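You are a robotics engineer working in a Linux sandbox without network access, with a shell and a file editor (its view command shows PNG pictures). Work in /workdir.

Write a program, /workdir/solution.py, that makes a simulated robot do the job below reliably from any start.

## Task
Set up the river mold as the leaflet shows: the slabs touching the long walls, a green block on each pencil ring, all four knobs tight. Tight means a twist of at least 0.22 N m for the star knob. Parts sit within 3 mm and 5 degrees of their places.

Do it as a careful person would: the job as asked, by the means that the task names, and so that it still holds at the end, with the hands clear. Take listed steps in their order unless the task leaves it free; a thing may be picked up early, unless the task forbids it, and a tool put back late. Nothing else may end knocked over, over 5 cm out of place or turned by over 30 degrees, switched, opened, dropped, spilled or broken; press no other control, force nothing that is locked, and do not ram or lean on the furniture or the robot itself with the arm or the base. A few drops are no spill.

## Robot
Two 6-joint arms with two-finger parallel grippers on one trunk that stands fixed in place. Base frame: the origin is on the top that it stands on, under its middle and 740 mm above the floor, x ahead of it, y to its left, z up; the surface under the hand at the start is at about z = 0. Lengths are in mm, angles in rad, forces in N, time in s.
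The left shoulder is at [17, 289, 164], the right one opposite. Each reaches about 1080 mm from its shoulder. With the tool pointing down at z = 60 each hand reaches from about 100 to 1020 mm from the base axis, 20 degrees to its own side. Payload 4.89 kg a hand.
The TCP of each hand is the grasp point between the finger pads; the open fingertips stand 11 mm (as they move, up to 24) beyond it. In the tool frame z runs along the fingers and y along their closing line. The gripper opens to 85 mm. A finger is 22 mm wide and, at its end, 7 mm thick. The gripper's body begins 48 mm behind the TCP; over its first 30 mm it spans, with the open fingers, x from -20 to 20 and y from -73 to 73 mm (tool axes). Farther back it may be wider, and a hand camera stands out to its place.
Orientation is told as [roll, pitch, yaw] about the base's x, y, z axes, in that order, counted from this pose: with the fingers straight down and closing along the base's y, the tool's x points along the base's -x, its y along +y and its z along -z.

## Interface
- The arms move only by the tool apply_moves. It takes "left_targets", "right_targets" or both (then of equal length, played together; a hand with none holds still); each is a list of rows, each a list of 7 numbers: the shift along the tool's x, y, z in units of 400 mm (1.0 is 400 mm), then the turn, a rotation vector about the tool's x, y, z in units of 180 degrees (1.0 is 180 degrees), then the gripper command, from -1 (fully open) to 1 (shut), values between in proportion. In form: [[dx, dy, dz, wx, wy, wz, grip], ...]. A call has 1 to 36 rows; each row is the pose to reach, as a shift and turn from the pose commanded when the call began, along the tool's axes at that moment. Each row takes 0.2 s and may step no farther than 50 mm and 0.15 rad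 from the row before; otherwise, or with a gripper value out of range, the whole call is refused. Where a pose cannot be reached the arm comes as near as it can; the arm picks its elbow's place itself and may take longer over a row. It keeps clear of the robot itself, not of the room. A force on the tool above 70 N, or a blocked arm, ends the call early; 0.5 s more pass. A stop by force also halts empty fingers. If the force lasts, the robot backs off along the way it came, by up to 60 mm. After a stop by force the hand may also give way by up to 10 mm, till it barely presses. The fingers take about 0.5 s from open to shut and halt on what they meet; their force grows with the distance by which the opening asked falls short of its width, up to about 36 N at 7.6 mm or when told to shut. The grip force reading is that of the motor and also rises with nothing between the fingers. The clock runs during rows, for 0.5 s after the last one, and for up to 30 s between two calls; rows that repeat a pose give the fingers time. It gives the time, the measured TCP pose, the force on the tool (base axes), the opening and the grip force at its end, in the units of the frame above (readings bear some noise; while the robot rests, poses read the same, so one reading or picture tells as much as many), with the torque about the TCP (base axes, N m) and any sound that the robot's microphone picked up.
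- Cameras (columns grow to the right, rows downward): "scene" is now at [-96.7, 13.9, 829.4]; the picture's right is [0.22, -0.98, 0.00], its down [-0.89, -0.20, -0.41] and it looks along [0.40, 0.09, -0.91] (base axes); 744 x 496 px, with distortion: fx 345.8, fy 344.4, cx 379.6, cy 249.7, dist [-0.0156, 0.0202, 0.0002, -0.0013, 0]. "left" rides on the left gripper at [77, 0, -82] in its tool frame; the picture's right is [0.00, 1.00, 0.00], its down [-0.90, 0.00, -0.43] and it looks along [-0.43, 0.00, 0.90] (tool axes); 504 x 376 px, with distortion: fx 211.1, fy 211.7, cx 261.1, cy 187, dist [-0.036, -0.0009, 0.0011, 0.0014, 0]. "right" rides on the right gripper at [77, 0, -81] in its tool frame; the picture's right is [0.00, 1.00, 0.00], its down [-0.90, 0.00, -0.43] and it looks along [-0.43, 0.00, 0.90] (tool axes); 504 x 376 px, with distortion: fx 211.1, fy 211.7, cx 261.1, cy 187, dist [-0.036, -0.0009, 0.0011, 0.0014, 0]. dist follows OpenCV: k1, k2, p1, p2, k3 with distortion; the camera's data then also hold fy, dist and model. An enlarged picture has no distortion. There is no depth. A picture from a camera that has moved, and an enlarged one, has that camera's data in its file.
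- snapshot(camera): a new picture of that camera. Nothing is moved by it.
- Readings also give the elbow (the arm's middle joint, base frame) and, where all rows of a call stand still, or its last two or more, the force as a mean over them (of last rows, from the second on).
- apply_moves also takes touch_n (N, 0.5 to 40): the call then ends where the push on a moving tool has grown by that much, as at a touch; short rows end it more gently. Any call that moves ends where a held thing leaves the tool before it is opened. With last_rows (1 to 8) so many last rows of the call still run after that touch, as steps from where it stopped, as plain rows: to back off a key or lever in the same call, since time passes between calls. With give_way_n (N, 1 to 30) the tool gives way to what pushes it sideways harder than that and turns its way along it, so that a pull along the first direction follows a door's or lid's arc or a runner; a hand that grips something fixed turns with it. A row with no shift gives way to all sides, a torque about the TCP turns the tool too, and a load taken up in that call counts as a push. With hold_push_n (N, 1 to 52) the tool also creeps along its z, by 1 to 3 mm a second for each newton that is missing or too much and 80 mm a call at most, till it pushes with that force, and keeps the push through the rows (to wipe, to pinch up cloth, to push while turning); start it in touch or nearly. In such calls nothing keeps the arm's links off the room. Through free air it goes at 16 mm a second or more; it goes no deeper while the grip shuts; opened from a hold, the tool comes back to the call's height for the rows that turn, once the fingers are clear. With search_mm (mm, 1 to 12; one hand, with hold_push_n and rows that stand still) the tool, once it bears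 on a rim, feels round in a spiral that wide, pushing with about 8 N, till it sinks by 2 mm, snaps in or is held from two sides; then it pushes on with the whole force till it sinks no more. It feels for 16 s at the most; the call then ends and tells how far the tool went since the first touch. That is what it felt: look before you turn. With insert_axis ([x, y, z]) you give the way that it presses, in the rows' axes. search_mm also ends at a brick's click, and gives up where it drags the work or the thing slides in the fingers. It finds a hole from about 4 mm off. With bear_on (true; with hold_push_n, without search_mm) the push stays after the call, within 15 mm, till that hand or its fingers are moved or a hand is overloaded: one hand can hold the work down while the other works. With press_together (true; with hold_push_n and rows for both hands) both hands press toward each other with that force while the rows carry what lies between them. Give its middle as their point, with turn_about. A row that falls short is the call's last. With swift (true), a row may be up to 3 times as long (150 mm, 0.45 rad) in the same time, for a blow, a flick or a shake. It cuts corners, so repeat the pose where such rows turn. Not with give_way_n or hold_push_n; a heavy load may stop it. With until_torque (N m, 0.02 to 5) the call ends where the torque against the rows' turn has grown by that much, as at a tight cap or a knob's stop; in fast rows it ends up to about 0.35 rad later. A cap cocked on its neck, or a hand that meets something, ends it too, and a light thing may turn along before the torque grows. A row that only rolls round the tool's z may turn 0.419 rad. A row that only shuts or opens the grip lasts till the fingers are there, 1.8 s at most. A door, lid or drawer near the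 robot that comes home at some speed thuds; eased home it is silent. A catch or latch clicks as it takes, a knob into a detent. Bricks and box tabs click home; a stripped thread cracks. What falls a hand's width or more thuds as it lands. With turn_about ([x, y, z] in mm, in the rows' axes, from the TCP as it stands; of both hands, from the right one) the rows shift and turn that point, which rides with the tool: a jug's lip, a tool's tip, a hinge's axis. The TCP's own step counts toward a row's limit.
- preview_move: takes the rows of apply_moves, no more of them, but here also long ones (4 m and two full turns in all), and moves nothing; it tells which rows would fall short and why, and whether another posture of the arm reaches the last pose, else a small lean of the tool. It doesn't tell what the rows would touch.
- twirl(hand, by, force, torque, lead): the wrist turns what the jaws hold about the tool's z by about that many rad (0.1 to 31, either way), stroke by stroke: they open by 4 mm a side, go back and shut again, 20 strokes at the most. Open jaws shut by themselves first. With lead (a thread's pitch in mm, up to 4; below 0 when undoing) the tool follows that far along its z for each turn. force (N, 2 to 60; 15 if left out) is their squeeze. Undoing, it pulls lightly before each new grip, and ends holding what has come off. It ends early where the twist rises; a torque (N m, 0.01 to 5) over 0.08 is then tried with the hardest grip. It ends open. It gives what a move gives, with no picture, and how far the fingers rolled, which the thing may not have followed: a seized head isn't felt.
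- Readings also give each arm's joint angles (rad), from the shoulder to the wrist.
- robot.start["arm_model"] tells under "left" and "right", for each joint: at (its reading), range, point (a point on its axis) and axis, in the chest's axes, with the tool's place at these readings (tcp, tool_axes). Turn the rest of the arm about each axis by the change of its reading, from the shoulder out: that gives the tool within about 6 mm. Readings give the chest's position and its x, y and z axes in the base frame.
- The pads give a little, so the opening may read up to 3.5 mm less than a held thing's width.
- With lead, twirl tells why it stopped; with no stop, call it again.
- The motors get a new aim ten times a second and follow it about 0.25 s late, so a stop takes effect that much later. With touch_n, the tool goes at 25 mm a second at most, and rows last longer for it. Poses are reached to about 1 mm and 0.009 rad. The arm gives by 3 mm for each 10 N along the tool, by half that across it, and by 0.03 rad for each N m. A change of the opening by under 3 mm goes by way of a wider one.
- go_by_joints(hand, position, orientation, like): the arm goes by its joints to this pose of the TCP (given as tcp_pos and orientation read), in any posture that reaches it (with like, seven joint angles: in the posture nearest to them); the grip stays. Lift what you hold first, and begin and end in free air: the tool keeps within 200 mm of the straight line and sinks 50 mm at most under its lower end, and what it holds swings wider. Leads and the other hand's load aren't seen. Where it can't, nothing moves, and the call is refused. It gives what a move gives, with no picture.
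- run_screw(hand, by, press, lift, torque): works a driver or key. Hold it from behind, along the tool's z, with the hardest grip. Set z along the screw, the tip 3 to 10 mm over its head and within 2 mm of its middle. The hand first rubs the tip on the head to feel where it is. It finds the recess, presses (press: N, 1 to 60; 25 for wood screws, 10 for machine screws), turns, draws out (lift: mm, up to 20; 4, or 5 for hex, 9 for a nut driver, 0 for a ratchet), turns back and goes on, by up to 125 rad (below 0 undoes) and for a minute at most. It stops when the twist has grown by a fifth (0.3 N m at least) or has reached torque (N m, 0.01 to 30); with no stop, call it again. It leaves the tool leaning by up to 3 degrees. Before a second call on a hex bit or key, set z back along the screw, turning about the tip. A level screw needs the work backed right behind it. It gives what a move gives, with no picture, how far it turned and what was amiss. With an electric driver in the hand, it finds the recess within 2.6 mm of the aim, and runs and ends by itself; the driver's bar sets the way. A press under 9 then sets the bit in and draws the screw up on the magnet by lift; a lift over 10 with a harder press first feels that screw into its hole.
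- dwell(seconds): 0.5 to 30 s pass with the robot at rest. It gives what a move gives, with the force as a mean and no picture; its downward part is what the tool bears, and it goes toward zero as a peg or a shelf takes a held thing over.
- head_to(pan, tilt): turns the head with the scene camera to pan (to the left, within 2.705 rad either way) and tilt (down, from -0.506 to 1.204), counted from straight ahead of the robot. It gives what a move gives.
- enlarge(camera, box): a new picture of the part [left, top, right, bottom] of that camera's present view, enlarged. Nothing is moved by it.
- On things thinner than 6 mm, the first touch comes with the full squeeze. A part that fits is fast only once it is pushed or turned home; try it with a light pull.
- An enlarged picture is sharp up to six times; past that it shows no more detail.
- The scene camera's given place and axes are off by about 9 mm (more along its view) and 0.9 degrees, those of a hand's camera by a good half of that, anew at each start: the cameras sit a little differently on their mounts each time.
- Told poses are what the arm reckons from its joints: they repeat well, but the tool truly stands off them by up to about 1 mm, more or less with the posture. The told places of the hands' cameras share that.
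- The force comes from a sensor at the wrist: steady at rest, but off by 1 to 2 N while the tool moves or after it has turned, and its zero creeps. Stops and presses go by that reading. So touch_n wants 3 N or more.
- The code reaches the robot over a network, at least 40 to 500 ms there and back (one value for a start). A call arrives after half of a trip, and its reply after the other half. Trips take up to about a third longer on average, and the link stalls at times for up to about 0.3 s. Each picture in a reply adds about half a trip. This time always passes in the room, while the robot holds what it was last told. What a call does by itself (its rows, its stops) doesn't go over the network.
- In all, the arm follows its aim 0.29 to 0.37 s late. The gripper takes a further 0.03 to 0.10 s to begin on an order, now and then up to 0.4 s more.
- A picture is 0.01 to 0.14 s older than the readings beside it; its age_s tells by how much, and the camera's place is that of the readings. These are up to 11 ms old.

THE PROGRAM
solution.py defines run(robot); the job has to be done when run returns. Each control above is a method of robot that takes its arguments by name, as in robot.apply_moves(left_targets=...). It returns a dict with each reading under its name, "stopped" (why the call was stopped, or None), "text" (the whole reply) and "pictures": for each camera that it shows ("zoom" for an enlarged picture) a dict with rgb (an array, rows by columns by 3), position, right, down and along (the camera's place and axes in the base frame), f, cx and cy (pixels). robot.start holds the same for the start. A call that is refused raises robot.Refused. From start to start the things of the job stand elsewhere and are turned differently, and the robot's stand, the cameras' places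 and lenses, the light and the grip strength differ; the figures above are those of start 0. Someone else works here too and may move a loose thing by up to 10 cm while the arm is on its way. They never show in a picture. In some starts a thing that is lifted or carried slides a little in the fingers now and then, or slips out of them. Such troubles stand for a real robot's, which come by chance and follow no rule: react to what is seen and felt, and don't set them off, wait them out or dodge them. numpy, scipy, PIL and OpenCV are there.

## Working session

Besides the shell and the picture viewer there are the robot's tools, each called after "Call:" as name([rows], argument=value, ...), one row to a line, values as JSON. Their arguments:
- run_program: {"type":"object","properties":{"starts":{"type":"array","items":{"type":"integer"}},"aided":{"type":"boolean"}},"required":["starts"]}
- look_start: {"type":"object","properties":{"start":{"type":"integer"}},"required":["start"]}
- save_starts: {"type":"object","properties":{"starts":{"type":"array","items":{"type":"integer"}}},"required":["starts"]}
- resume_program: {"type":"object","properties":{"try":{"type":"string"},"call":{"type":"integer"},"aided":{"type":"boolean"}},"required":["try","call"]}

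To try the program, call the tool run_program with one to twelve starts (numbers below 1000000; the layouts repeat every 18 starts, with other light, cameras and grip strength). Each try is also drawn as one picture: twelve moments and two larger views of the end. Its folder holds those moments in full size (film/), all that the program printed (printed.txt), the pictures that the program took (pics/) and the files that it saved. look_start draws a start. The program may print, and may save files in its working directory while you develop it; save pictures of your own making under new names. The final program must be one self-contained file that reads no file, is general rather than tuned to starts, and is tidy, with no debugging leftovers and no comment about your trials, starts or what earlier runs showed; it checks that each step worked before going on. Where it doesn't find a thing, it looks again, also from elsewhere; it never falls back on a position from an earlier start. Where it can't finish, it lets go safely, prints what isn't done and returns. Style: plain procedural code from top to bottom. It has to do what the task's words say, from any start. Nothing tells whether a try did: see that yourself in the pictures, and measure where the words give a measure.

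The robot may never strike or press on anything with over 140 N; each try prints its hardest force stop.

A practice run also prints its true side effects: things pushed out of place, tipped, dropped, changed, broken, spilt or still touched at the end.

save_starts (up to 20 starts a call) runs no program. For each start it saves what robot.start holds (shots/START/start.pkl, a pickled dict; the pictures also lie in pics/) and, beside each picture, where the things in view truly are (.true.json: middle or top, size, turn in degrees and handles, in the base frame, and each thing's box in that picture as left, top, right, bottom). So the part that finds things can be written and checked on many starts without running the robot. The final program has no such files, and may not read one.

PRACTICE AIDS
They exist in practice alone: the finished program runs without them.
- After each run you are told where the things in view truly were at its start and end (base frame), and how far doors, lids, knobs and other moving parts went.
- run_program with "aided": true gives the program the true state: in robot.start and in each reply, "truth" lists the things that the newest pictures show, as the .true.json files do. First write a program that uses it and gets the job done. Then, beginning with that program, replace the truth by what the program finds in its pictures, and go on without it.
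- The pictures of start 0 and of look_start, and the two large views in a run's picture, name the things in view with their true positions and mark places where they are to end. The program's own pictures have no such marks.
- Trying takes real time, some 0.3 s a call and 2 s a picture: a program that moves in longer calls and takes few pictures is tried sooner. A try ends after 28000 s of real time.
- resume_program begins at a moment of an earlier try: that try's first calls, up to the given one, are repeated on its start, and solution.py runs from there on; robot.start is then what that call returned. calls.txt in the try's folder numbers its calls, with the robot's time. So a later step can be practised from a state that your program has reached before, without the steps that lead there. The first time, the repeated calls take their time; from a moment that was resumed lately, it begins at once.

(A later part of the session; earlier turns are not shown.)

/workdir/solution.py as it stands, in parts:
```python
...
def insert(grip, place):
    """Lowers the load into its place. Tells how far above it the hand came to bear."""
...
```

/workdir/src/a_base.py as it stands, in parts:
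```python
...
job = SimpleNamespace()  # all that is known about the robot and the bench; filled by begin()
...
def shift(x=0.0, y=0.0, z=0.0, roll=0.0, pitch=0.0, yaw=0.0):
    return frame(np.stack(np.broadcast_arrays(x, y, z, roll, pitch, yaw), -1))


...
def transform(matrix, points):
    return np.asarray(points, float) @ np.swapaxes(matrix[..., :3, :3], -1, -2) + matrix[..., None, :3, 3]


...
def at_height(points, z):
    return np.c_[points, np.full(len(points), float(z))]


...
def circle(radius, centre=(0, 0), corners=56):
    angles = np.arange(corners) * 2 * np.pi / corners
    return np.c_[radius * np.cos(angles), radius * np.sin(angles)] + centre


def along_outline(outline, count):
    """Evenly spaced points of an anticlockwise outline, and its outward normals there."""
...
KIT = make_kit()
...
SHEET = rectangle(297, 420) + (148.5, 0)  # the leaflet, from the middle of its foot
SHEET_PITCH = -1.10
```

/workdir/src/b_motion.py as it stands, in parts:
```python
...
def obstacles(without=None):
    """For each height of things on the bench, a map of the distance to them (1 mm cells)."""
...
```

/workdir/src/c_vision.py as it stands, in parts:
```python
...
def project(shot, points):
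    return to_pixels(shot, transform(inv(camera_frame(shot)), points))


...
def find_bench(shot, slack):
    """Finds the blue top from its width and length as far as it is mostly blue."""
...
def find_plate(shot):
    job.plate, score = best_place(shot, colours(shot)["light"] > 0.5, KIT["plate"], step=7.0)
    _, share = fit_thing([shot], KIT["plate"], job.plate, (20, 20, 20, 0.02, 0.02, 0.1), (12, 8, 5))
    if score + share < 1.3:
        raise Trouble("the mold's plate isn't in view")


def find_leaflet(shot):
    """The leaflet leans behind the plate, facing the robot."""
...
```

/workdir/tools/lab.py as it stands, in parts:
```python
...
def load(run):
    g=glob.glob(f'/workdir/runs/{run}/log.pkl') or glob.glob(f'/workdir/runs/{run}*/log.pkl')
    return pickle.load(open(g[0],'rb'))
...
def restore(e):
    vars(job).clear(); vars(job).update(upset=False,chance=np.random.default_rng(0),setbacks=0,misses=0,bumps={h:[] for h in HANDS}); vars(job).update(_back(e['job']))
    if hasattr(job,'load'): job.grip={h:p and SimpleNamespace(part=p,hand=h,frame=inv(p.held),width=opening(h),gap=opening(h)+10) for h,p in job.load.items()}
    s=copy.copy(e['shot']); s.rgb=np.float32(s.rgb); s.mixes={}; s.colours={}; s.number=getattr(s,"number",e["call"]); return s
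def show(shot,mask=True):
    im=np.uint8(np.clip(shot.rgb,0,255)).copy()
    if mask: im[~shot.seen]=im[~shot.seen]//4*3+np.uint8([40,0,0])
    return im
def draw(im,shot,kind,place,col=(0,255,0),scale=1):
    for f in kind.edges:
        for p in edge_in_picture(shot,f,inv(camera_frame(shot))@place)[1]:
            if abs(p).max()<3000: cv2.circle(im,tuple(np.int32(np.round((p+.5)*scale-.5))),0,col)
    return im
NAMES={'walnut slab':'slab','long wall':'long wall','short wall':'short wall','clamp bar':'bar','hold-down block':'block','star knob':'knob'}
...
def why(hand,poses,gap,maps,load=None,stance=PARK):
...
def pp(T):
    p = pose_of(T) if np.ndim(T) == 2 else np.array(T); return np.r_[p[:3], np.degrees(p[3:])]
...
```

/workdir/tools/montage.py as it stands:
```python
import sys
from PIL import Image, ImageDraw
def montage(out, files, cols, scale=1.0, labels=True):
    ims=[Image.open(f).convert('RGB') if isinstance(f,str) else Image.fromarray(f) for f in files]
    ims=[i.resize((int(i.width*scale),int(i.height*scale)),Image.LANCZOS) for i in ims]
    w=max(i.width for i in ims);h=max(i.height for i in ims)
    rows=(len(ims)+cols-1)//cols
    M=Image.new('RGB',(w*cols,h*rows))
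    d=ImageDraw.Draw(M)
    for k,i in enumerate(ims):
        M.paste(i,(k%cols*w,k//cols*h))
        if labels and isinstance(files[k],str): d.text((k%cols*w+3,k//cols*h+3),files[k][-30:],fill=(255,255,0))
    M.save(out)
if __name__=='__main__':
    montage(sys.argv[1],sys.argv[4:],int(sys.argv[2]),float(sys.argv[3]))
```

Call:
run_program(starts=[41,100,101,102,103,104,105,106,107,114,115,117], aided=true)

```text
start 41: the program ran to its end; ended at 1484 s after 462 calls; force stops 0; side effects: none; picture: runs/020_start41/film.png
truly, at the start (base frame, mm): walnut slab middle [283.0, 315.0, 10.0], turned 0.0 degrees; long wall middle [526.0, 485.0, 22.0], turned 4.0 degrees; short wall middle [402.0, -111.0, 22.0], turned -82.0 degrees; clamp bar middle [574.0, -256.0, 7.0], turned -86.0 degrees; walnut slab middle [354.0, 409.0, 10.0], turned 1.0 degrees; long wall middle [412.0, 574.0, 22.0], turned -170.0 degrees; short wall middle [410.0, -161.0, 22.0], turned -85.0 degrees; clamp bar middle [453.0, -327.0, 7.0], turned -90.0 degrees; hold-down block middle [498.0, 81.0, 12.0], turned -128.0 degrees; hold-down block middle [356.0, -209.0, 12.0], turned 170.0 degrees; hold-down block middle [415.0, -247.0, 12.0], turned 84.0 degrees; hold-down block middle [198.0, 104.0, 12.0], turned -125.0 degrees; star knob middle [231.0, -246.0, 10.0], turned 133.0 degrees; star knob middle [334.0, -438.0, 10.0], turned -64.0 degrees; star knob middle [420.0, -417.0, 10.0], turned -131.0 degrees; star knob middle [221.0, -314.0, 10.0], turned -134.0 degrees
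truly, at the end (base frame, mm): walnut slab middle [412.0, 91.0, 28.0], turned -90.0 degrees; long wall middle [454.0, 90.0, 40.0], turned -90.0 degrees; short wall middle [369.0, -46.0, 40.0], turned -90.0 degrees; clamp bar middle [369.0, 20.0, 69.0], turned -90.0 degrees; walnut slab middle [324.0, 89.0, 28.0], turned 90.0 degrees; long wall middle [282.0, 90.0, 40.0], turned 90.0 degrees; short wall middle [368.0, 227.0, 40.0], turned -90.0 degrees; clamp bar middle [369.0, 160.0, 69.0], turned -90.0 degrees; hold-down block middle [422.0, 22.0, 50.0], turned -123.0 degrees; hold-down block middle [315.0, 159.0, 50.0], turned 153.0 degrees; hold-down block middle [315.0, 19.0, 50.0], turned 79.0 degrees; hold-down block middle [422.0, 161.0, 50.0], turned -118.0 degrees; star knob middle [283.0, 160.0, 85.0], turned 128.0 degrees; star knob middle [453.0, 20.0, 85.0], turned -146.0 degrees; star knob middle [453.0, 160.0, 85.0], turned 165.0 degrees; star knob middle [283.0, 20.0, 85.0], turned 164.0 degrees
real 2319 cpu 62 pictures 145
The mold is set up.
Setback: the block isn't where it was
Setback: the short wall isn't where it was

start 100: the program ran to its end; ended at 1520 s after 424 calls; force stops 0; side effects: none; picture: runs/020_start100/film.png
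truly, at the start (base frame, mm): walnut slab middle [358.0, 306.0, 10.0], turned 0.0 degrees; long wall middle [483.0, 477.0, 22.0], turned 2.0 degrees; short wall middle [161.0, 77.0, 22.0], turned 13.0 degrees; clamp bar middle [454.0, -275.0, 7.0], turned 91.0 degrees; walnut slab middle [350.0, 395.0, 10.0], turned -5.0 degrees; short wall middle [520.0, -172.0, 22.0], turned -113.0 degrees; clamp bar middle [538.0, -386.0, 7.0], turned -125.0 degrees; hold-down block middle [536.0, -92.0, 12.0], turned 109.0 degrees; hold-down block middle [309.0, -381.0, 12.0], turned 94.0 degrees; hold-down block middle [244.0, -319.0, 12.0], turned -85.0 degrees; star knob middle [47.0, -220.0, 10.0], turned 41.0 degrees; star knob middle [185.0, -87.0, 10.0], turned -74.0 degrees; star knob middle [390.0, -140.0, 10.0], turned -178.0 degrees; star knob middle [266.0, -202.0, 10.0], turned -152.0 degrees; leaflet middle [633.0, 164.0, 133.0], turned -95.0 degrees
truly, at the end (base frame, mm): walnut slab middle [412.0, 92.0, 28.0], turned -90.0 degrees; long wall middle [454.0, 90.0, 40.0], turned -90.0 degrees; short wall middle [368.0, -46.0, 40.0], turned 90.0 degrees; clamp bar middle [369.0, 19.0, 69.0], turned 90.0 degrees; walnut slab middle [324.0, 89.0, 28.0], turned 90.0 degrees; long wall middle [282.0, 90.0, 40.0], turned 90.0 degrees; short wall middle [369.0, 226.0, 40.0], turned -90.0 degrees; clamp bar middle [369.0, 160.0, 69.0], turned -90.0 degrees; hold-down block middle [421.0, 22.0, 50.0], turned -156.0 degrees; hold-down block middle [315.0, 18.0, 50.0], turned -114.0 degrees; star knob middle [453.0, 20.0, 85.0], turned -25.0 degrees; star knob middle [283.0, 20.0, 85.0], turned -88.0 degrees; star knob middle [453.0, 160.0, 85.0], turned 161.0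 degrees; star knob middle [283.0, 160.0, 85.0], turned -147.0 degrees; address label middle [306.0, 832.0, 75.0], turned -90.0 degrees; label feeder middle [349.0, 832.0, 38.0], turned -90.0 degrees
real 2359 cpu 39 pictures 125
The mold is set up.

start 101: the program ran to its end; ended at 1520 s after 478 calls; force stops 0; side effects: none; picture: runs/020_start101/film.png
truly, at the start (base frame, mm): walnut slab middle [353.0, 314.0, 10.0], turned 3.0 degrees; long wall middle [375.0, 474.0, 22.0], turned 0.0 degrees; short wall middle [430.0, -110.0, 22.0], turned -93.0 degrees; clamp bar middle [385.0, -256.0, 7.0], turned -86.0 degrees; walnut slab middle [395.0, 410.0, 10.0], turned 0.0 degrees; long wall middle [419.0, 565.0, 22.0], turned 15.0 degrees; short wall middle [400.0, -196.0, 22.0], turned -90.0 degrees; clamp bar middle [450.0, -395.0, 7.0], turned 132.0 degrees; hold-down block middle [239.0, -287.0, 12.0], turned 34.0 degrees; hold-down block middle [151.0, 1.0, 12.0], turned 6.0 degrees; hold-down block middle [103.0, -219.0, 12.0], turned 37.0 degrees; hold-down block middle [420.0, -154.0, 12.0], turned 171.0 degrees; star knob middle [276.0, -131.0, 10.0], turned -77.0 degrees; star knob middle [89.0, -32.0, 10.0], turned 38.0 degrees; star knob middle [309.0, -347.0, 10.0], turned 103.0 degrees; leaflet middle [632.0, 113.0, 133.0], turned -92.0 degrees
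truly, at the end (base frame, mm): walnut slab middle [324.0, 89.0, 28.0], turned 90.0 degrees; long wall middle [454.0, 90.0, 40.0], turned -90.0 degrees; short wall middle [368.0, 227.0, 40.0], turned -90.0 degrees; clamp bar middle [368.0, 160.0, 69.0], turned -90.0 degrees; walnut slab middle [412.0, 92.0, 28.0], turned -90.0 degrees; long wall middle [282.0, 90.0, 40.0], turned 90.0 degrees; short wall middle [369.0, -46.0, 40.0], turned -90.0 degrees; clamp bar middle [368.0, 20.0, 69.0], turned 90.0 degrees; hold-down block middle [421.0, 22.0, 50.0], turned 0.0 degrees; hold-down block middle [315.0, 19.0, 50.0], turned 48.0 degrees; star knob middle [453.0, 160.0, 85.0], turned -109.0 degrees; star knob middle [283.0, 20.0, 85.0], turned 42.0 degrees; star knob middle [283.0, 160.0, 86.0], turned 92.0 degrees; star knob middle [453.0, 20.0, 85.0], turned 7.0 degrees; address label middle [306.0, 832.0, 75.0], turned -90.0 degrees; label feeder middle [349.0, 832.0, 38.0], turned -90.0 degrees
real 2361 cpu 59 pictures 151
The mold is set up.
Setback: the block isn't where it was
Setback: the left hand stopped on its way: stopped in row 12 (left hand): the held thing left the tool; the commanded pose is now the measured one
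Setback: the left hand stopped on its way: stopped in row 8 (left hand): the held thing left the tool; the commanded pose is now the measured one

start 102: the program ran to its end; ended at 16 s after 7 calls; force stops 0; side effects: none; picture: runs/020_start102/film.png
truly, at the start (base frame, mm): walnut slab middle [237.0, 313.0, 10.0], turned 177.0 degrees; long wall middle [429.0, 497.0, 22.0], turned 0.0 degrees; short wall middle [430.0, -142.0, 22.0], turned -69.0 degrees; clamp bar middle [417.0, -275.0, 7.0], turned -97.0 degrees; walnut slab middle [347.0, 410.0, 10.0], turned 4.0 degrees; long wall middle [358.0, 573.0, 22.0], turned 173.0 degrees; short wall middle [525.0, -216.0, 22.0], turned -83.0 degrees; clamp bar middle [485.0, -405.0, 7.0], turned 108.0 degrees; hold-down block middle [160.0, 48.0, 12.0], turned -47.0 degrees; hold-down block middle [171.0, -253.0, 12.0], turned 135.0 degrees; hold-down block middle [314.0, -142.0, 12.0], turned -69.0 degrees; hold-down block middle [261.0, -308.0, 12.0], turned -175.0 degrees; star knob middle [250.0, -431.0, 10.0], turned 53.0 degrees; star knob middle [45.0, -133.0, 10.0], turned -174.0 degrees; star knob middle [152.0, -160.0, 10.0], turned -143.0 degrees; star knob middle [21.0, -224.0, 10.0], turned -37.0 degrees
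truly, at the end (base frame, mm): walnut slab middle [237.0, 313.0, 10.0], turned 177.0 degrees; long wall middle [429.0, 497.0, 22.0], turned 0.0 degrees; short wall middle [430.0, -142.0, 22.0], turned -69.0 degrees; clamp bar middle [417.0, -275.0, 7.0], turned -97.0 degrees; walnut slab middle [347.0, 410.0, 10.0], turned 4.0 degrees; long wall middle [358.0, 573.0, 22.0], turned 173.0 degrees; short wall middle [525.0, -216.0, 22.0], turned -83.0 degrees; clamp bar middle [485.0, -405.0, 7.0], turned 108.0 degrees; hold-down block middle [160.0, 48.0, 12.0], turned -47.0 degrees; hold-down block middle [171.0, -253.0, 12.0], turned 135.0 degrees; hold-down block middle [314.0, -142.0, 12.0], turned -69.0 degrees; hold-down block middle [261.0, -308.0, 12.0], turned -175.0 degrees; star knob middle [250.0, -431.0, 10.0], turned 53.0 degrees; star knob middle [45.0, -133.0, 10.0], turned -174.0 degrees; star knob middle [152.0, -160.0, 10.0], turned -143.0 degrees; star knob middle [21.0, -224.0, 10.0], turned -37.0 degrees
real 23 cpu 5 pictures 1
Not in place: long wall, long wall, short wall, short wall, slab, slab, block, block, block, block, bar, bar, knob, knob, knob, knob

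start 103: the program ran to its end; ended at 1580 s after 528 calls; force stops 0; side effects: none; picture: runs/020_start103/film.png
truly, at the start (base frame, mm): walnut slab middle [345.0, 314.0, 10.0], turned 4.0 degrees; long wall middle [342.0, 480.0, 22.0], turned 2.0 degrees; short wall middle [473.0, -424.0, 22.0], turned -103.0 degrees; clamp bar middle [384.0, -273.0, 7.0], turned 76.0 degrees; walnut slab middle [422.0, 411.0, 10.0], turned 2.0 degrees; long wall middle [323.0, 601.0, 22.0], turned -6.0 degrees; short wall middle [427.0, -114.0, 22.0], turned 114.0 degrees; clamp bar middle [367.0, -355.0, 7.0], turned 94.0 degrees; hold-down block middle [142.0, -66.0, 12.0], turned -42.0 degrees; hold-down block middle [145.0, 2.0, 12.0], turned 51.0 degrees; hold-down block middle [474.0, -192.0, 12.0], turned 144.0 degrees; hold-down block middle [273.0, -183.0, 12.0], turned -77.0 degrees; star knob middle [96.0, -264.0, 10.0], turned -29.0 degrees; star knob middle [238.0, -111.0, 10.0], turned -66.0 degrees; star knob middle [176.0, -176.0, 10.0], turned 42.0 degrees; star knob middle [320.0, -430.0, 10.0], turned 7.0 degrees
truly, at the end (base frame, mm): walnut slab middle [324.0, 89.0, 28.0], turned 90.0 degrees; long wall middle [454.0, 90.0, 40.0], turned -90.0 degrees; short wall middle [369.0, -46.0, 40.0], turned -90.0 degrees; clamp bar middle [368.0, 20.0, 69.0], turned 90.0 degrees; walnut slab middle [412.0, 92.0, 28.0], turned -90.0 degrees; long wall middle [282.0, 90.0, 40.0], turned 90.0 degrees; short wall middle [368.0, 227.0, 40.0], turned 90.0 degrees; clamp bar middle [368.0, 160.0, 69.0], turned 90.0 degrees; hold-down block middle [422.0, 22.0, 50.0], turned 96.0 degrees; hold-down block middle [314.0, 159.0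, 50.0], turned 147.0 degrees; hold-down block middle [314.0, 19.0, 50.0], turned -71.0 degrees; star knob middle [453.0, 20.0, 85.0], turned -144.0 degrees; star knob middle [283.0, 160.0, 85.0], turned -84.0 degrees; star knob middle [453.0, 160.0, 85.0], turned 12.0 degrees; star knob middle [283.0, 20.0, 85.0], turned -109.0 degrees; address label middle [306.0, 832.0, 75.0], turned -90.0 degrees
real 2477 cpu 70 pictures 173
The mold is set up.
Setback: the left hand stopped on its way: stopped in row 9 (left hand): the held thing left the tool; the commanded pose is now the measured one
Setback: the left hand stopped on its way: stopped in row 9 (left hand): the held thing left the tool; the commanded pose is now the measured one
Setback: the slab isn't where it was
Setback: no short wal

start 104: the program ran to its end; ended at 1312 s after 418 calls; force stops 0; side effects: none; picture: runs/020_start104/film.png
truly, at the start (base frame, mm): walnut slab middle [370.0, 259.0, 10.0], turned -1.0 degrees; long wall middle [369.0, 426.0, 22.0], turned 0.0 degrees; short wall middle [440.0, -172.0, 22.0], turned -96.0 degrees; clamp bar middle [426.0, -314.0, 7.0], turned -90.0 degrees; walnut slab middle [333.0, 356.0, 10.0], turned -1.0 degrees; long wall middle [367.0, 565.0, 22.0], turned 142.0 degrees; short wall middle [453.0, -240.0, 22.0], turned -112.0 degrees; clamp bar middle [637.0, -378.0, 7.0], turned 7.0 degrees; hold-down block middle [189.0, -41.0, 12.0], turned -63.0 degrees; hold-down block middle [383.0, -425.0, 12.0], turned -45.0 degrees; hold-down block middle [133.0, -97.0, 12.0], turned 33.0 degrees; hold-down block middle [259.0, -154.0, 12.0], turned -3.0 degrees; star knob middle [155.0, -353.0, 10.0], turned -7.0 degrees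; star knob middle [178.0, -195.0, 10.0], turned 177.0 degrees; star knob middle [445.0, -414.0, 10.0], turned 54.0 degrees; star knob middle [261.0, -319.0, 10.0], turned 68.0 degrees
truly, at the end (base frame, mm): walnut slab middle [412.0, 42.0, 28.0], turned -90.0 degrees; long wall middle [454.0, 40.0, 40.0], turned -90.0 degrees; short wall middle [369.0, 177.0, 40.0], turned -90.0 degrees; clamp bar middle [368.0, 110.0, 69.0], turned -90.0 degrees; walnut slab middle [324.0, 39.0, 28.0], turned 90.0 degrees; long wall middle [282.0, 40.0, 40.0], turned 90.0 degrees; short wall middle [368.0, -96.0, 40.0], turned -90.0 degrees; clamp bar middle [368.0, -30.0, 69.0], turned 90.0 degrees; hold-down block middle [422.0, -28.0, 50.0], turned -67.0 degrees; hold-down block middle [314.0, -31.0, 50.0], turned -46.0 degrees; hold-down block middle [422.0, 112.0, 50.0], turned -50.0 degrees; star knob middle [453.0, -30.0, 85.0], turned -5.0 degrees; star knob middle [283.0, -30.0, 85.0], turned 139.0 degrees; star knob middle [283.0, 110.0, 85.0], turned 65.0 degrees; star knob middle [453.0, 110.0, 85.0], turned 5.0 degrees; address label middle [306.0, 782.0, 75.0], turned -90.0 degrees
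real 2082 cpu 40 pictures 123
The mold is set up.

start 105: the program ran to its end; ended at 1341 s after 465 calls; force stops 0; side effects: none; picture: runs/020_start105/film.png
truly, at the start (base frame, mm): walnut slab middle [297.0, 317.0, 10.0], turned -180.0 degrees; long wall middle [323.0, 493.0, 22.0], turned 8.0 degrees; short wall middle [532.0, -208.0, 22.0], turned -83.0 degrees; clamp bar middle [514.0, -306.0, 7.0], turned 83.0 degrees; walnut slab middle [275.0, 402.0, 10.0], turned -2.0 degrees; long wall middle [431.0, 584.0, 22.0], turned -168.0 degrees; short wall middle [291.0, -372.0, 22.0], turned 8.0 degrees; clamp bar middle [242.0, -143.0, 7.0], turned -88.0 degrees; hold-down block middle [236.0, 100.0, 12.0], turned 167.0 degrees; hold-down block middle [184.0, -273.0, 12.0], turned 10.0 degrees; hold-down block middle [411.0, -392.0, 12.0], turned -113.0 degrees; hold-down block middle [316.0, -246.0, 12.0], turned 86.0 degrees; star knob middle [257.0, -212.0, 10.0], turned -8.0 degrees; star knob middle [397.0, -181.0, 10.0], turned -34.0 degrees; star knob middle [160.0, 49.0, 10.0], turned -67.0 degrees; star knob middle [172.0, -337.0, 10.0], turned 81.0 degrees
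truly, at the end (base frame, mm): walnut slab middle [324.0, 89.0, 28.0], turned 90.0 degrees; long wall middle [454.0, 90.0, 40.0], turned -90.0 degrees; short wall middle [369.0, 226.0, 40.0], turned -90.0 degrees; clamp bar middle [368.0, 20.0, 69.0], turned 90.0 degrees; walnut slab middle [412.0, 91.0, 28.0], turned -90.0 degrees; long wall middle [282.0, 90.0, 40.0], turned 90.0 degrees; short wall middle [369.0, -46.0, 40.0], turned 90.0 degrees; clamp bar middle [369.0, 160.0, 69.0], turned -90.0 degrees; hold-down block middle [314.0, 20.0, 50.0], turned 173.0 degrees; hold-down block middle [422.0, 161.0, 50.0], turned -37.0 degrees; hold-down block middle [421.0, 21.0, 50.0], turned -108.0 degrees; hold-down block middle [314.0, 158.0, 50.0], turned 88.0 degrees; star knob middle [453.0, 160.0, 85.0], turned -42.0 degrees; star knob middle [283.0, 160.0, 85.0], turned -52.0 degrees; star knob middle [283.0, 20.0, 85.0], turned -67.0 degrees; star knob middle [453.0, 20.0, 85.0], turned 6.0 degrees
real 2205 cpu 49 pictures 147
The mold is set up.
Setback: the slab has slid in the fingers

start 106: the program ran to its end; ended at 1427 s after 414 calls; force stops 0; side effects: none; picture: runs/020_start106/film.png
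truly, at the start (base frame, mm): walnut slab middle [331.0, 309.0, 10.0], turned 4.0 degrees; long wall middle [363.0, 475.0, 22.0], turned 4.0 degrees; short wall middle [368.0, -168.0, 22.0], turned -97.0 degrees; clamp bar middle [514.0, -229.0, 7.0], turned -89.0 degrees; walnut slab middle [373.0, 400.0, 10.0], turned 0.0 degrees; short wall middle [510.0, -274.0, 22.0], turned 88.0 degrees; clamp bar middle [535.0, -378.0, 7.0], turned -99.0 degrees; hold-down block middle [217.0, -293.0, 12.0], turned -139.0 degrees; hold-down block middle [102.0, -214.0, 12.0], turned -18.0 degrees; hold-down block middle [205.0, -33.0, 12.0], turned 111.0 degrees; hold-down block middle [501.0, -14.0, 12.0], turned 115.0 degrees; star knob middle [336.0, -294.0, 10.0], turned 97.0 degrees; star knob middle [313.0, -414.0, 10.0], turned -101.0 degrees; star knob middle [143.0, 34.0, 10.0], turned -109.0 degrees; star knob middle [243.0, -353.0, 10.0], turned 71.0 degrees; leaflet middle [648.0, 82.0, 133.0], turned -90.0 degrees
truly, at the end (base frame, mm): walnut slab middle [324.0, 89.0, 28.0], turned 90.0 degrees; long wall middle [282.0, 90.0, 40.0], turned 90.0 degrees; short wall middle [369.0, -46.0, 40.0], turned -90.0 degrees; clamp bar middle [368.0, 160.0, 69.0], turned -90.0 degrees; walnut slab middle [412.0, 92.0, 28.0], turned -90.0 degrees; long wall middle [454.0, 91.0, 40.0], turned -90.0 degrees; short wall middle [368.0, 227.0, 40.0], turned 90.0 degrees; clamp bar middle [368.0, 20.0, 69.0], turned -90.0 degrees; hold-down block middle [421.0, 22.0, 50.0], turned -158.0 degrees; hold-down block middle [314.0, 159.0, 50.0], turned 118.0 degrees; hold-down block middle [314.0, 20.0, 50.0], turned 122.0 degrees; star knob middle [283.0, 160.0, 85.0],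 turned 68.0 degrees; star knob middle [453.0, 20.0, 85.0], turned -176.0 degrees; star knob middle [453.0, 160.0, 85.0], turned -113.0 degrees; star knob middle [283.0, 20.0, 85.0], turned -7.0 degrees; address label middle [306.0, 832.0, 75.0], turned -90.0 degrees
real 2265 cpu 38 pictures 119
The mold is set up.

start 107: the program ran to its end; ended at 1533 s after 513 calls; force stops 0; side effects: none; picture: runs/020_start107/film.png
truly, at the start (base frame, mm): walnut slab middle [364.0, 313.0, 10.0], turned 2.0 degrees; long wall middle [461.0, 480.0, 22.0], turned -8.0 degrees; short wall middle [458.0, -392.0, 22.0], turned 72.0 degrees; clamp bar middle [484.0, -210.0, 7.0], turned -110.0 degrees; walnut slab middle [314.0, 402.0, 10.0], turned 0.0 degrees; long wall middle [513.0, 582.0, 22.0], turned -15.0 degrees; short wall middle [186.0, -124.0, 22.0], turned -1.0 degrees; clamp bar middle [487.0, -312.0, 7.0], turned 80.0 degrees; hold-down block middle [234.0, 8.0, 12.0], turned -169.0 degrees; hold-down block middle [176.0, 127.0, 12.0], turned -17.0 degrees; hold-down block middle [110.0, -245.0, 12.0], turned 9.0 degrees; hold-down block middle [149.0, 72.0, 12.0], turned -79.0 degrees; star knob middle [263.0, -198.0, 10.0], turned -172.0 degrees; star knob middle [408.0, -120.0, 10.0], turned 53.0 degrees; star knob middle [542.0, -98.0, 10.0], turned 8.0 degrees; star knob middle [210.0, -312.0, 10.0], turned -126.0 degrees
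truly, at the end (base frame, mm): walnut slab middle [324.0, 89.0, 28.0], turned 90.0 degrees; long wall middle [454.0, 90.0, 40.0], turned -90.0 degrees; short wall middle [368.0, 227.0, 40.0], turned 90.0 degrees; clamp bar middle [368.0, 21.0, 69.0], turned -90.0 degrees; walnut slab middle [412.0, 92.0, 28.0], turned -90.0 degrees; long wall middle [282.0, 90.0, 40.0], turned 90.0 degrees; short wall middle [368.0, -46.0, 40.0], turned -90.0 degrees; clamp bar middle [368.0, 161.0, 69.0], turned 90.0 degrees; hold-down block middle [314.0, 19.0, 50.0], turned -164.0 degrees; hold-down block middle [422.0, 23.0, 50.0], turned -16.0 degrees; hold-down block middle [314.0, 159.0, 50.0], turned -77.0 degrees; star knob middle [283.0, 160.0, 85.0], turned -172.0 degrees; star knob middle [283.0, 20.0, 85.0], turned -22.0 degrees; star knob middle [453.0, 160.0, 85.0], turned -46.0 degrees; star knob middle [453.0, 20.0, 85.0], turned -175.0 degrees; address label middle [306.0, 832.0, 75.0], turned -90.0 degrees
real 2444 cpu 57 pictures 175
The mold is set up.

start 114: the program ran to its end; ended at 1529 s after 494 calls; force stops 0; side effects: none; picture: runs/020_start114/film.png
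truly, at the start (base frame, mm): walnut slab middle [373.0, 310.0, 10.0], turned 0.0 degrees; long wall middle [455.0, 471.0, 22.0], turned 5.0 degrees; short wall middle [473.0, -97.0, 22.0], turned -85.0 degrees; clamp bar middle [462.0, -269.0, 7.0], turned -90.0 degrees; walnut slab middle [373.0, 400.0, 10.0], turned 0.0 degrees; long wall middle [357.0, 590.0, 22.0], turned -172.0 degrees; short wall middle [534.0, -193.0, 22.0], turned 117.0 degrees; clamp bar middle [584.0, -380.0, 7.0], turned 80.0 degrees; hold-down block middle [314.0, -155.0, 12.0], turned 92.0 degrees; hold-down block middle [111.0, 11.0, 12.0], turned -81.0 degrees; hold-down block middle [286.0, -259.0, 12.0], turned 4.0 degrees; hold-down block middle [184.0, 137.0, 12.0], turned -163.0 degrees; star knob middle [227.0, -156.0, 10.0], turned -150.0 degrees; star knob middle [268.0, -391.0, 10.0], turned 127.0 degrees; star knob middle [382.0, -199.0, 10.0], turned -15.0 degrees; leaflet middle [647.0, 149.0, 133.0], turned -90.0 degrees
truly, at the end (base frame, mm): walnut slab middle [324.0, 89.0, 28.0], turned 90.0 degrees; long wall middle [454.0, 90.0, 40.0], turned -90.0 degrees; short wall middle [369.0, -46.0, 40.0], turned 90.0 degrees; clamp bar middle [368.0, 161.0, 69.0], turned -90.0 degrees; walnut slab middle [412.0, 92.0, 28.0], turned -90.0 degrees; long wall middle [282.0, 90.0, 40.0], turned 90.0 degrees; short wall middle [368.0, 227.0, 40.0], turned 90.0 degrees; clamp bar middle [369.0, 20.0, 69.0], turned 90.0 degrees; hold-down block middle [422.0, 22.0, 50.0], turned 99.0 degrees; hold-down block middle [422.0, 162.0, 50.0], turned -71.0 degrees; hold-down block middle [314.0, 19.0, 50.0], turned 11.0 degrees; hold-down block middle [314.0, 159.0, 50.0],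 turned -157.0 degrees; star knob middle [453.0, 160.0, 85.0], turned -168.0 degrees; star knob middle [453.0, 20.0, 85.0], turned 95.0 degrees; star knob middle [283.0, 20.0, 85.0], turned 9.0 degrees; star knob middle [283.0, 160.0, 85.0], turned -21.0 degrees
real 2339 cpu 50 pictures 154
The mold is set up.
Setback: the knob isn't where it was
Setback: the short wall has slid in the fingers
Setback: the short wall has slid in the fingers
Setback: the short wall has slid in the fingers

start 115: the program ran to its end; ended at 1419 s after 434 calls; force stops 0; side effects: none; picture: runs/020_start115/film.png
truly, at the start (base frame, mm): walnut slab middle [398.0, 311.0, 10.0], turned -1.0 degrees; long wall middle [303.0, 497.0, 22.0], turned 9.0 degrees; short wall middle [166.0, -87.0, 22.0], turned -3.0 degrees; clamp bar middle [490.0, -267.0, 7.0], turned -82.0 degrees; walnut slab middle [383.0, 405.0, 10.0], turned 0.0 degrees; long wall middle [416.0, 604.0, 22.0], turned -167.0 degrees; short wall middle [641.0, -154.0, 22.0], turned 65.0 degrees; clamp bar middle [469.0, -333.0, 7.0], turned -88.0 degrees; hold-down block middle [281.0, -151.0, 12.0], turned -109.0 degrees; hold-down block middle [331.0, -271.0, 12.0], turned -144.0 degrees; hold-down block middle [215.0, -186.0, 12.0], turned -5.0 degrees; hold-down block middle [195.0, 102.0, 12.0], turned -100.0 degrees; star knob middle [61.0, -292.0, 10.0], turned -154.0 degrees; star knob middle [68.0, -178.0, 10.0], turned -88.0 degrees; star knob middle [441.0, -137.0, 10.0], turned -126.0 degrees; star knob middle [242.0, -391.0, 10.0], turned 145.0 degrees
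truly, at the end (base frame, mm): walnut slab middle [324.0, 89.0, 28.0], turned 90.0 degrees; long wall middle [454.0, 91.0, 40.0], turned -90.0 degrees; short wall middle [368.0, -46.0, 40.0], turned 90.0 degrees; clamp bar middle [368.0, 20.0, 69.0], turned -90.0 degrees; walnut slab middle [412.0, 92.0, 28.0], turned -90.0 degrees; long wall middle [282.0, 90.0, 40.0], turned 90.0 degrees; short wall middle [369.0, 227.0, 40.0], turned 90.0 degrees; clamp bar middle [368.0, 161.0, 69.0], turned -90.0 degrees; hold-down block middle [315.0, 19.0, 50.0], turned -97.0 degrees; hold-down block middle [421.0, 22.0, 50.0], turned 3.0 degrees; hold-down block middle [422.0, 162.0, 50.0], turned -90.0 degrees; star knob middle [453.0, 20.0, 85.0], turned 156.0 degrees; star knob middle [453.0, 160.0, 85.0], turned -143.0 degrees; star knob middle [283.0, 160.0, 85.0], turned -122.0 degrees; star knob middle [283.0, 20.0, 85.0], turned 95.0 degrees; address label middle [306.0, 832.0, 75.0], turned -90.0 degrees
real 2257 cpu 42 pictures 129
The mold is set up.

start 117: the program ran to its end; ended at 1410 s after 444 calls; force stops 0; side effects: none; picture: runs/020_start117/film.png
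truly, at the start (base frame, mm): walnut slab middle [366.0, 307.0, 10.0], turned 1.0 degrees; long wall middle [374.0, 502.0, 22.0], turned -8.0 degrees; short wall middle [411.0, -149.0, 22.0], turned 86.0 degrees; clamp bar middle [498.0, -269.0, 7.0], turned -87.0 degrees; walnut slab middle [340.0, 419.0, 10.0], turned 2.0 degrees; long wall middle [267.0, 620.0, 22.0], turned -8.0 degrees; short wall middle [368.0, -430.0, 22.0], turned 162.0 degrees; clamp bar middle [453.0, -327.0, 7.0], turned -90.0 degrees; hold-down block middle [197.0, 13.0, 12.0], turned -36.0 degrees; hold-down block middle [309.0, -312.0, 12.0], turned -4.0 degrees; hold-down block middle [240.0, -206.0, 12.0], turned -26.0 degrees; hold-down block middle [53.0, -278.0, 12.0], turned -58.0 degrees; star knob middle [369.0, -208.0, 10.0], turned 151.0 degrees; star knob middle [479.0, -458.0, 10.0], turned -164.0 degrees; star knob middle [304.0, -210.0, 10.0], turned 162.0 degrees; star knob middle [533.0, -145.0, 10.0], turned 56.0 degrees
truly, at the end (base frame, mm): walnut slab middle [412.0, 92.0, 28.0], turned -90.0 degrees; long wall middle [454.0, 90.0, 40.0], turned -90.0 degrees; short wall middle [369.0, 227.0, 40.0], turned 90.0 degrees; clamp bar middle [369.0, 20.0, 69.0], turned -90.0 degrees; walnut slab middle [324.0, 89.0, 28.0], turned 90.0 degrees; long wall middle [282.0, 90.0, 40.0], turned 90.0 degrees; short wall middle [369.0, -46.0, 40.0], turned 90.0 degrees; clamp bar middle [369.0, 160.0, 69.0], turned -90.0 degrees; hold-down block middle [422.0, 21.0, 50.0], turned -10.0 degrees; hold-down block middle [315.0, 18.0, 50.0], turned -3.0 degrees; hold-down block middle [315.0, 159.0, 50.0], turned -16.0 degrees; star knob middle [283.0, 20.0, 85.0], turned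 105.0 degrees; star knob middle [453.0, 20.0, 85.0], turned 95.0 degrees; star knob middle [283.0, 160.0, 85.0], turned 156.0 degrees; star knob middle [453.0, 160.0, 85.0], turned 37.0 degrees; address label middle [306.0, 832.0, 75.0], turned -90.0 degrees
truly, parts that move: brown mailer right inner wall turns from 90 (shut) to 0 (open) degrees: 0 at the start, 0 to 0 on the way, 0 at the end
real 2247 cpu 45 pictures 134
The mold is set up.
Setback: the slab isn't where it was
```

```bash
cd /workdir; tail -22 runs/020_start102/log.txt | cut -c1-200; ./pr 020 '^UNDO' 200 | grep -v ==; ./ev 020 | grep -v '^INSERT\|^PICK' | cut -c1-130
```

```text
   .1 t=0.9 l get_bearings [559.  -41.1 319.5   0.    0.1   0.1] F [0.0, -0.1, -0.2] T [0.02, 0.0, -0.02] w 85.2 
   .2 t=4.7 l get_bearings [399.9 479.3 319.3  -0.1   0.    0.1] F [0.4, -0.5, 0.3] T [0.07, 0.04, -0.03] w 85.2 
   .3 t=5.6 r get_bearings [ 308.3 -360.8  319.8    0.    -0.2    0. ] F [0.2, -0.1, 0.1] T [0.03, 0.03, 0.0] w 85.2 
   .4 t=7.7 r get_bearings [ 479.6 -319.9  319.6    0.    -0.1    0. ] F [0.2, 0.5, 0.4] T [-0.06, 0.03, -0.01] w 85.2 
   .5 look#0 scene get_bearings>overview 
   .6 t=10.0 l park>travel [400.5 479.7 299.7  -0.1   0.    0.1] F [-0.2, -0.2, 0.7] T [0.02, -0.03, 0.02] w 85.2 
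Stopped: no way for the right hand to [318. 154. 190.]
   .7 t=15.9 r park>travel [ 479.3 -320.3  300.     0.    -0.1    0. ] F [0.2, 0.1, 0.4] T [0.0, 0.02, 0.01] w 85.2 
Not in place: long wall, long wall, short wall, short wall, slab, slab, block, block, block, block, bar, bar, knob, knob, knob, knob
real 23 cpu 5 pictures 1
UNDO -0.1 [-0.3, -0.25, -0.21, -0.22, -0.22, -0.16, -0.18, -0.15, -0.09, -0.06, -0.03, -0.12, -0.1, -0.04, -0.05, -0.01]
UNDO -0.01 [-0.21, -0.18, -0.13, -0.14, -0.13, -0.15, -0.05, -0.06, -0.15, -0.25, -0.35, -0.38, -0.34, -0.3, -0.32, -0.13]
UNDO -0.05 [-0.17, -0.15, -0.15, -0.02, -0.13, -0.07, -0.09, -0.06, -0.05, -0.03, -0.02, -0.04, -0.02, -0.01, 0.0, 0.03]
UNDO -0.07 [-0.28, -0.29, -0.17, -0.14, -0.15, -0.22, -0.12, -0.08, -0.11, -0.15, -0.18, -0.25, -0.29, 0.08, -0.15, -0.22]
UNDO 0.11 [-0.24, -0.35, -0.35, -0.39, -0.42, -0.52, -0.39, -0.46, -0.44, -0.17, -0.24, -0.28, -0.39, -0.37, -0.31, -0.34]
UNDO 0.12 [-0.36, -0.38, -0.3, -0.48, -0.58, -0.56, -0.29, -0.46, -0.33, -0.34, -0.39, -0.36, -0.19, -0.32, -0.41, -0.15]
UNDO -0.13 [-0.13, -0.04, -0.01, -0.16, -0.14, -0.12, 0.1, -0.07, 0.03, 0.09, 0.03, 0.05, 0.0, 0.02, 0.02, 0.05]
UNDO -0.22 [-0.18, -0.12, -0.19, -0.08, 0.0, 0.13, -0.02, 0.11, -0.03, 0.08, 0.14, -0.04, 0.05, 0.04, 0.11, 0.23]
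UNDO -0.01 [-0.24, -0.2, -0.22, -0.14, -0.1, -0.08, -0.11, -0.23, -0.18, -0.21, -0.15, -0.17, -0.22, -0.21, -0.19, -0.1]
UNDO -0.13 [-0.28, -0.14, -0.22, -0.04, -0.19, -0.13, -0.09, -0.09, -0.1, -0.02, -0.08, 0.02, 0.13, 0.13, 0.04, 0.11]
UNDO 0.03 [-0.34, -0.3, -0.24, -0.23, -0.23, -0.17, -0.17, -0.15, -0.19, -0.1, -0.09, -0.24, -0.31, -0.3, -0.19, -0.23]
UNDO -0.06 [-0.27, -0.24, -0.23, -0.26, -0.24, -0.11, -0.05, -0.15, -0.06, -0.08, -0.06, -0.05, -0.03, -0.05, -0.07, -0.09]
UNDO 0.11 [-0.28, -0.42, -0.31, -0.32, -0.35, -0.31, -0.28, -0.2, -0.25, -0.24, -0.18, -0.22, -0.2, -0.2, -0.2, -0.19]
UNDO 0.06 [-0.25, -0.21, -0.37, -0.25, -0.36, -0.29, -0.32, -0.28, -0.17, -0.1, -0.16, -0.09, -0.09, -0.16, -0.17, -0.15]
UNDO 0.11 [-0.26, -0.3, -0.44, -0.39, -0.27, -0.32, -0.29, -0.32, -0.21, -0.25, -0.3, -0.23, -0.24, -0.22, -0.23, -0.21]
UNDO 0.15 [-0.35, -0.34, -0.24, -0.24, -0.56, -0.59, -0.53, -0.64, -0.27, -0.4, -0.33, -0.25, -0.2, -0.41, -0.34, -0.16]
UNDO 0.1 [-0.37, -0.37, -0.38, -0.31, -0.32, -0.34, -0.22, -0.24, -0.16, -0.31, -0.2, -0.29, -0.3, -0.2, -0.24, -0.21]
UNDO 0.05 [-0.17, -0.14, -0.22, -0.29, -0.48, -0.19, -0.41, -0.37, -0.34, -0.19, -0.4, -0.18, -0.34, -0.36, -0.17, -0.31]
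UNDO 0.06 [-0.21, -0.32, -0.44, -0.44, -0.46, -0.4, -0.41, -0.4, -0.35, -0.35, -0.32, -0.32, -0.27, -0.25, -0.17, -0.18]
UNDO 0.1 [-0.21, -0.16, -0.11, -0.24, -0.4, -0.45, -0.49, -0.38, -0.5, -0.37, -0.49, -0.46, -0.41, -0.29, -0.33, -0.35]
UNDO 0.05 [-0.34, -0.25, -0.32, -0.28, -0.19, -0.15, -0.29, -0.35, -0.28, -0.23, -0.18, -0.24, -0.3, -0.25, -0.27, -0.16]
UNDO -0.14 [-0.21, -0.17, -0.09, 0.0, -0.1, -0.1, -0.04, 0.0, -0.02, 0.02, 0.08, 0.08, 0.03, 0.04, 0.12, 0.06]
== /workdir/runs/020_start100
== /workdir/runs/020_start101
Setback: the left hand stopped on its way: r8 the held thing left the tool
EXAMINE slab 1 [404 426 10 0 0 9]
Setback: the left hand stopped on its way: r12 the held thing left the tool
EXAMINE slab 1 [396 383 10 0 0 -5]
PUT_DOWN slab [498 484 0 0 0 0]
Setback: the block isn't where it was
EXAMINE block 1 [490 -110 12 0 -0 -1]
== /workdir/runs/020_start102
Stopped: no way for the right hand to [318 154 190]
== /workdir/runs/020_start103
Setback: the short wall didn't come up with the hand
EXAMINE short wall 0 [637 243 6 -90 0 -0]
Setback: no short wall is to be found
EXAMINE short wall 1 [472 -424 22 0 0 166]
Setback: the slab isn't where it was
EXAMINE slab 1 [362 473 9 0 0 1]
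Setback: the left hand stopped on its way: r9 the held thing left the tool
EXAMINE slab 2 [340 311 9 0 0 4]
Setback: the left hand stopped on its way: r9 the held thing left the tool
EXAMINE slab 1 [338 310 10 0 0 0]
== /workdir/runs/020_start104
== /workdir/runs/020_start105
Setback: the slab has slid in the fingers
PUT_DOWN slab [352 416 0 0 0 0]
EXAMINE knob 1 [172 -336 9 0 -0 -59]
== /workdir/runs/020_start106
== /workdir/runs/020_start107
EXAMINE block 2 [234 8 12 0 -0 -1]
== /workdir/runs/020_start114
Setback: the short wall has slid in the fingers
PUT_DOWN short wall [446 -124 0 0 0 0]
Setback: the short wall has slid in the fingers
PUT_DOWN short wall [446 -160 0 0 0 -24]
Setback: the short wall has slid in the fingers
PUT_DOWN short wall [446 -160 0 0 0 156]
Setback: the knob isn't where it was
EXAMINE knob 1 [175 -411 9 0 0 44]
== /workdir/runs/020_start115
== /workdir/runs/020_start117
Setback: the slab isn't where it was
EXAMINE slab 1 [369 349 9 0 0 6]
== /workdir/runs/020_start41
Setback: the short wall isn't where it was
EXAMINE block 2 [199 103 12 0 -0 -3]
Setback: the block isn't where it was
EXAMINE block 1 [499 79 12 0 -0 -2]
EXAMINE knob 1 [231 -247 9 0 0 -162]
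EXAMINE knob 1 [222 -315 9 0 -0 33]
EXAMINE knob 1 [334 -439 9 0 -0 -51]
```

```bash
cd /workdir && grep -n "tighten" runs/020_start104/log.txt | grep -v "travel\|line_up" | cut -c1-330 | head -24; grep -c . runs/020_start104/calls.txt; cat tools/x1.py; python3 - <<'EOF'
import pickle,sys
sys.path.insert(0,'/workdir')
import solution
L=pickle.load(open('/workdir/runs/020_start104/log.pkl','rb'))
print([t for t in L[-1]['truth'] if 'knob' in t['name']])
print([(i,e['call'],e['by'][-2:]) for i,e in enumerate(L) if 'tighten' in e['by']])
EOF
```

```text
330:   .275 t=452.9 r tighten>lower [282.5 110.3 109.4   0.2   0.3   2.2] F [-0.4, 0.1, 0.1] T [-0.01, -0.05, -0.01] w 46.0 
331:   [276 t=519.6 r install>tighten [282.5 110.2 105.7   0.2  -0.1 -97.7] F [-1.3, 1.0, -0.5] T [-0.04, -0.09, -0.03] w 54.0 fingers rolled: 17.453 | strokes: 7
332:   [277 t=581.4 r install>tighten [282.6 110.6 103.1   0.   -1.1 -97.9] F [-1.4, 1.4, -1.0] T [-0.09, -0.09, -0.03] w 54.0 fingers rolled: 15.708 | strokes: 6
333:   .278 t=582.8 r install>tighten [282.7 110.6 106.3   0.   -1.1 -97.9] F [-0.9, 1.4, -1.1] T [-0.09, -0.01, -0.03] w 54.0 
334:   [279 t=619.5 r install>tighten [282.7 110.4 106.2  -0.6   0.3  26.8] F [-0.5, -1.2, 0.0] T [0.14, -0.08, 0.02] w 53.6 fingers rolled: 4.852 | strokes: 4 | stopped: the twist at the wrist rose to the torque asked for
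335:   .280 t=621.0 r install>tighten [282.7 110.1 156.3  -0.6   0.3  26.8] F [-0.3, -0.9, -0.1] T [0.11, -0.06, 0.02] w 53.6 
338:   .283 t=626.0 r tighten>feel_top [282.7 110.6 168.9  -0.1  -0.3  26.8] F [0.4, 0.4, -0.4] T [-0.06, 0.07, -0.03] w 0.0 
364:   .304 t=657.7 r tighten>lower [452.4 110.3 110.4   0.1   0.1  -2.1] F [0.4, 0.1, 0.8] T [-0.01, 0.04, 0.0] w 45.6 
365:   [305 t=723.1 r install>tighten [ 452.3  110.2  106.9    0.7   -0.3 -111.8] F [-0.4, 2.5, -0.2] T [-0.27, 0.05, -0.05] w 53.6 fingers rolled: 17.628 | strokes: 7
366:   [306 t=789.9 r install>tighten [ 452.4  110.   103.5    0.8    0.1 -111.6] F [-0.8, 2.1, -0.5] T [-0.19, -0.02, -0.05] w 53.2 fingers rolled: 15.708 | strokes: 6
367:   .307 t=791.2 r install>tighten [ 452.4  110.   106.5    0.8    0.1 -111.6] F [-0.2, 1.8, -0.3] T [-0.14, 0.07, -0.06] w 53.2 
368:   [308 t=828.2 r install>tighten [452.8 110.5 105.1  -0.8  -0.1  20. ] F [0.7, 0.0, 0.9] T [-0.03, 0.05, 0.01] w 53.6 fingers rolled: 4.939 | strokes: 4 | stopped: the twist at the wrist rose to the torque asked for
369:   .309 t=829.7 r install>tighten [452.8 110.3 155.3  -0.8  -0.2  20. ] F [0.2, 0.1, 0.7] T [-0.05, -0.01, 0.01] w 53.6 
372:   .312 t=834.8 r tighten>feel_top [452.5 110.2 168.6   0.3   0.1  20. ] F [0.1, 0.9, -0.3] T [-0.12, 0.01, -0.01] w 0.0 
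396:   .331 t=863.1 r tighten>lower [282.3 -29.9 109.6   0.1   0.1   1.9] F [0.0, -0.3, 0.1] T [0.05, 0.0, 0.0] w 46.4 
397:   [332 t=927.9 r install>tighten [ 282.8  -29.6  107.4    0.4    0.6 -108. ] F [-1.1, 1.4, -2.1] T [-0.08, -0.06, -0.06] w 52.4 fingers rolled: 17.628 | strokes: 7
398:   [333 t=992.2 r install>tighten [ 282.5  -30.2  104.3   -0.1   -0.2 -107.4] F [-1.6, 2.0, -1.4] T [-0.18, -0.12, -0.06] w 53.2 fingers rolled: 15.708 | strokes: 6
399:   .334 t=993.5 r install>tighten [ 282.6  -30.2  107.5   -0.1   -0.2 -107.4] F [-1.4, 1.3, -1.0] T [-0.1, -0.08, -0.08] w 53.2 
400:   [335 t=1029.1 r install>tighten [282.8 -30.1 106.5   0.   -0.3  34.3] F [0.1, -0.8, 0.5] T [0.06, -0.03, -0.02] w 53.6 fingers rolled: 4.416 | strokes: 4 | stopped: the twist at the wrist rose to the torque asked for
401:   .336 t=1030.6 r install>tighten [282.4 -30.2 156.6   0.   -0.3  34.3] F [-0.6, -0.7, 0.0] T [0.05, -0.12, -0.01] w 53.6 
404:   .339 t=1035.6 r tighten>feel_top [281.7 -29.9 168.7   0.   -0.1  34.3] F [0.0, -0.3, -1.4] T [0.05, 0.01, -0.01] w 0.0 
430:   .360 t=1072.0 r tighten>lower [452.3 -30.5 109.3  -0.1  -0.2  46.6] F [-0.3, -0.4, -0.2] T [0.06, -0.06, 0.01] w 46.0 
431:   [361 t=1139.7 r install>tighten [ 452.8  -29.8  106.5    0.1   -0.1 -123.5] F [-1.1, 1.6, -1.8] T [-0.05, 0.0, -0.05] w 53.6 fingers rolled: 18.675 | strokes: 7
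432:   [362 t=1204.3 r install>tighten [ 452.7  -29.7  104.     0.1   -0.1 -123. ] F [-0.9, 2.4, -1.8] T [-0.16, 0.04, -0.05] w 53.6 fingers rolled: 15.708 | strokes: 6
418
def run(robot):
    begin(robot); resume('/workdir/runs/016_start5/log.pkl', 44); job.reply = robot.start
    h = 'left'; job.aim[h] = measured(h); look(h)
    for z in (80, 100, 115, 130, 145):
        straight(h, np.r_[312.2, 322.9, z, 0, 0, 0.012], rest=2)
    look(h); look('scene')
    a = job.aim[h].copy(); b = np.r_[400.7, 61.7, 145, 0, 0, -np.pi / 2]
    for t in (.05, .1, .15, .2, .3, .4, .6):
        straight(h, a + t * (b - a), rest=2)
[{'name': 'star knob', 'centre': [453.0, -30.0, 85.0], 'size': [37.0, 37.0, 19.0], 'yaw': -25.0, 'tilt': 0, 'foot_top_z': [76.0, 95.0]}, {'name': 'star knob', 'centre': [283.0, -30.0, 85.0], 'size': [37.0, 37.0, 19.0], 'yaw': 139.0, 'tilt': 0, 'foot_top_z': [76.0, 95.0]}, {'name': 'star knob', 'centre': [453.0, 110.0, 85.0], 'size': [37.0, 37.0, 19.0], 'yaw': 5.0, 'tilt': 0, 'foot_top_z': [76.0, 95.0]}]
[(99, 272, ['tighten', 'line_up']), (100, 274, ['tighten', 'line_up']), (107, 303, ['tighten', 'line_up']), (113, 330, ['tighten', 'line_up']), (119, 359, ['tighten', 'line_up'])]
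```

```bash
cd /workdir && cat > tmp/g1.py <<'EOF'
from lab import *
L=load('020_start102'); s=restore(L[0])
find_bench(s,70); find_plate(s); find_leaflet(s)
print(job.bench,pp(job.plate),pp(job.leaflet))
print([ (t['name'],t['centre'],t['yaw']) for t in L[0]['truth'] if t['name'] not in NAMES])
im=show(s); draw(im,s,KIT['plate'],job.plate)
for p in project(s,transform(job.leaflet@shift(pitch=SHEET_PITCH),at_height(along_outline(SHEET,200)[0],0))): cv2.circle(im,tuple(np.int32(p)),1,(255,0,0))
montage('tmp/m1.png',[im],1,1.2)
print(why('right',np.r_[318,154,190,0,0,-1.4],85,obstacles()))
for r in sorted(glob.glob('runs/020_*')):
    L=load(r[5:]); e=L[-1]
    if 'leaflet' in e['job']: print(r[5:],pp(e['job']['leaflet'])[[0,1,5]], max(x['job']['reply']['right_gripper_force'] for x in L))
EOF
./py tmp/g1.py
```

```text
[[ -32. -476.]
 [ 756.  716.]] [388.   119.     0.     0.     0.    88.17] [575.   236.     0.     0.     0.    -1.15]
[]
[('armroom', 7.5)]
020_start100 [536.31 172.    -4.58] 22.5
020_start101 [536.79 116.    -2.29] 39.4
020_start103 [527.62  58.     0.  ] 43.5
020_start104 [528.88 122.    -3.44] 37.5
020_start105 [542.48  60.    -3.44] 26.4
020_start106 [551.45  78.     1.15] 21.7
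020_start107 [552.11 154.     2.29] 27.5
020_start114 [564.5 152.    0. ] 33.5
020_start115 [555.12 148.     1.15] 31.8
020_start117 [531.83 132.     1.15] 30.2
020_start41 [569.75 128.     0.  ] 32.6
```

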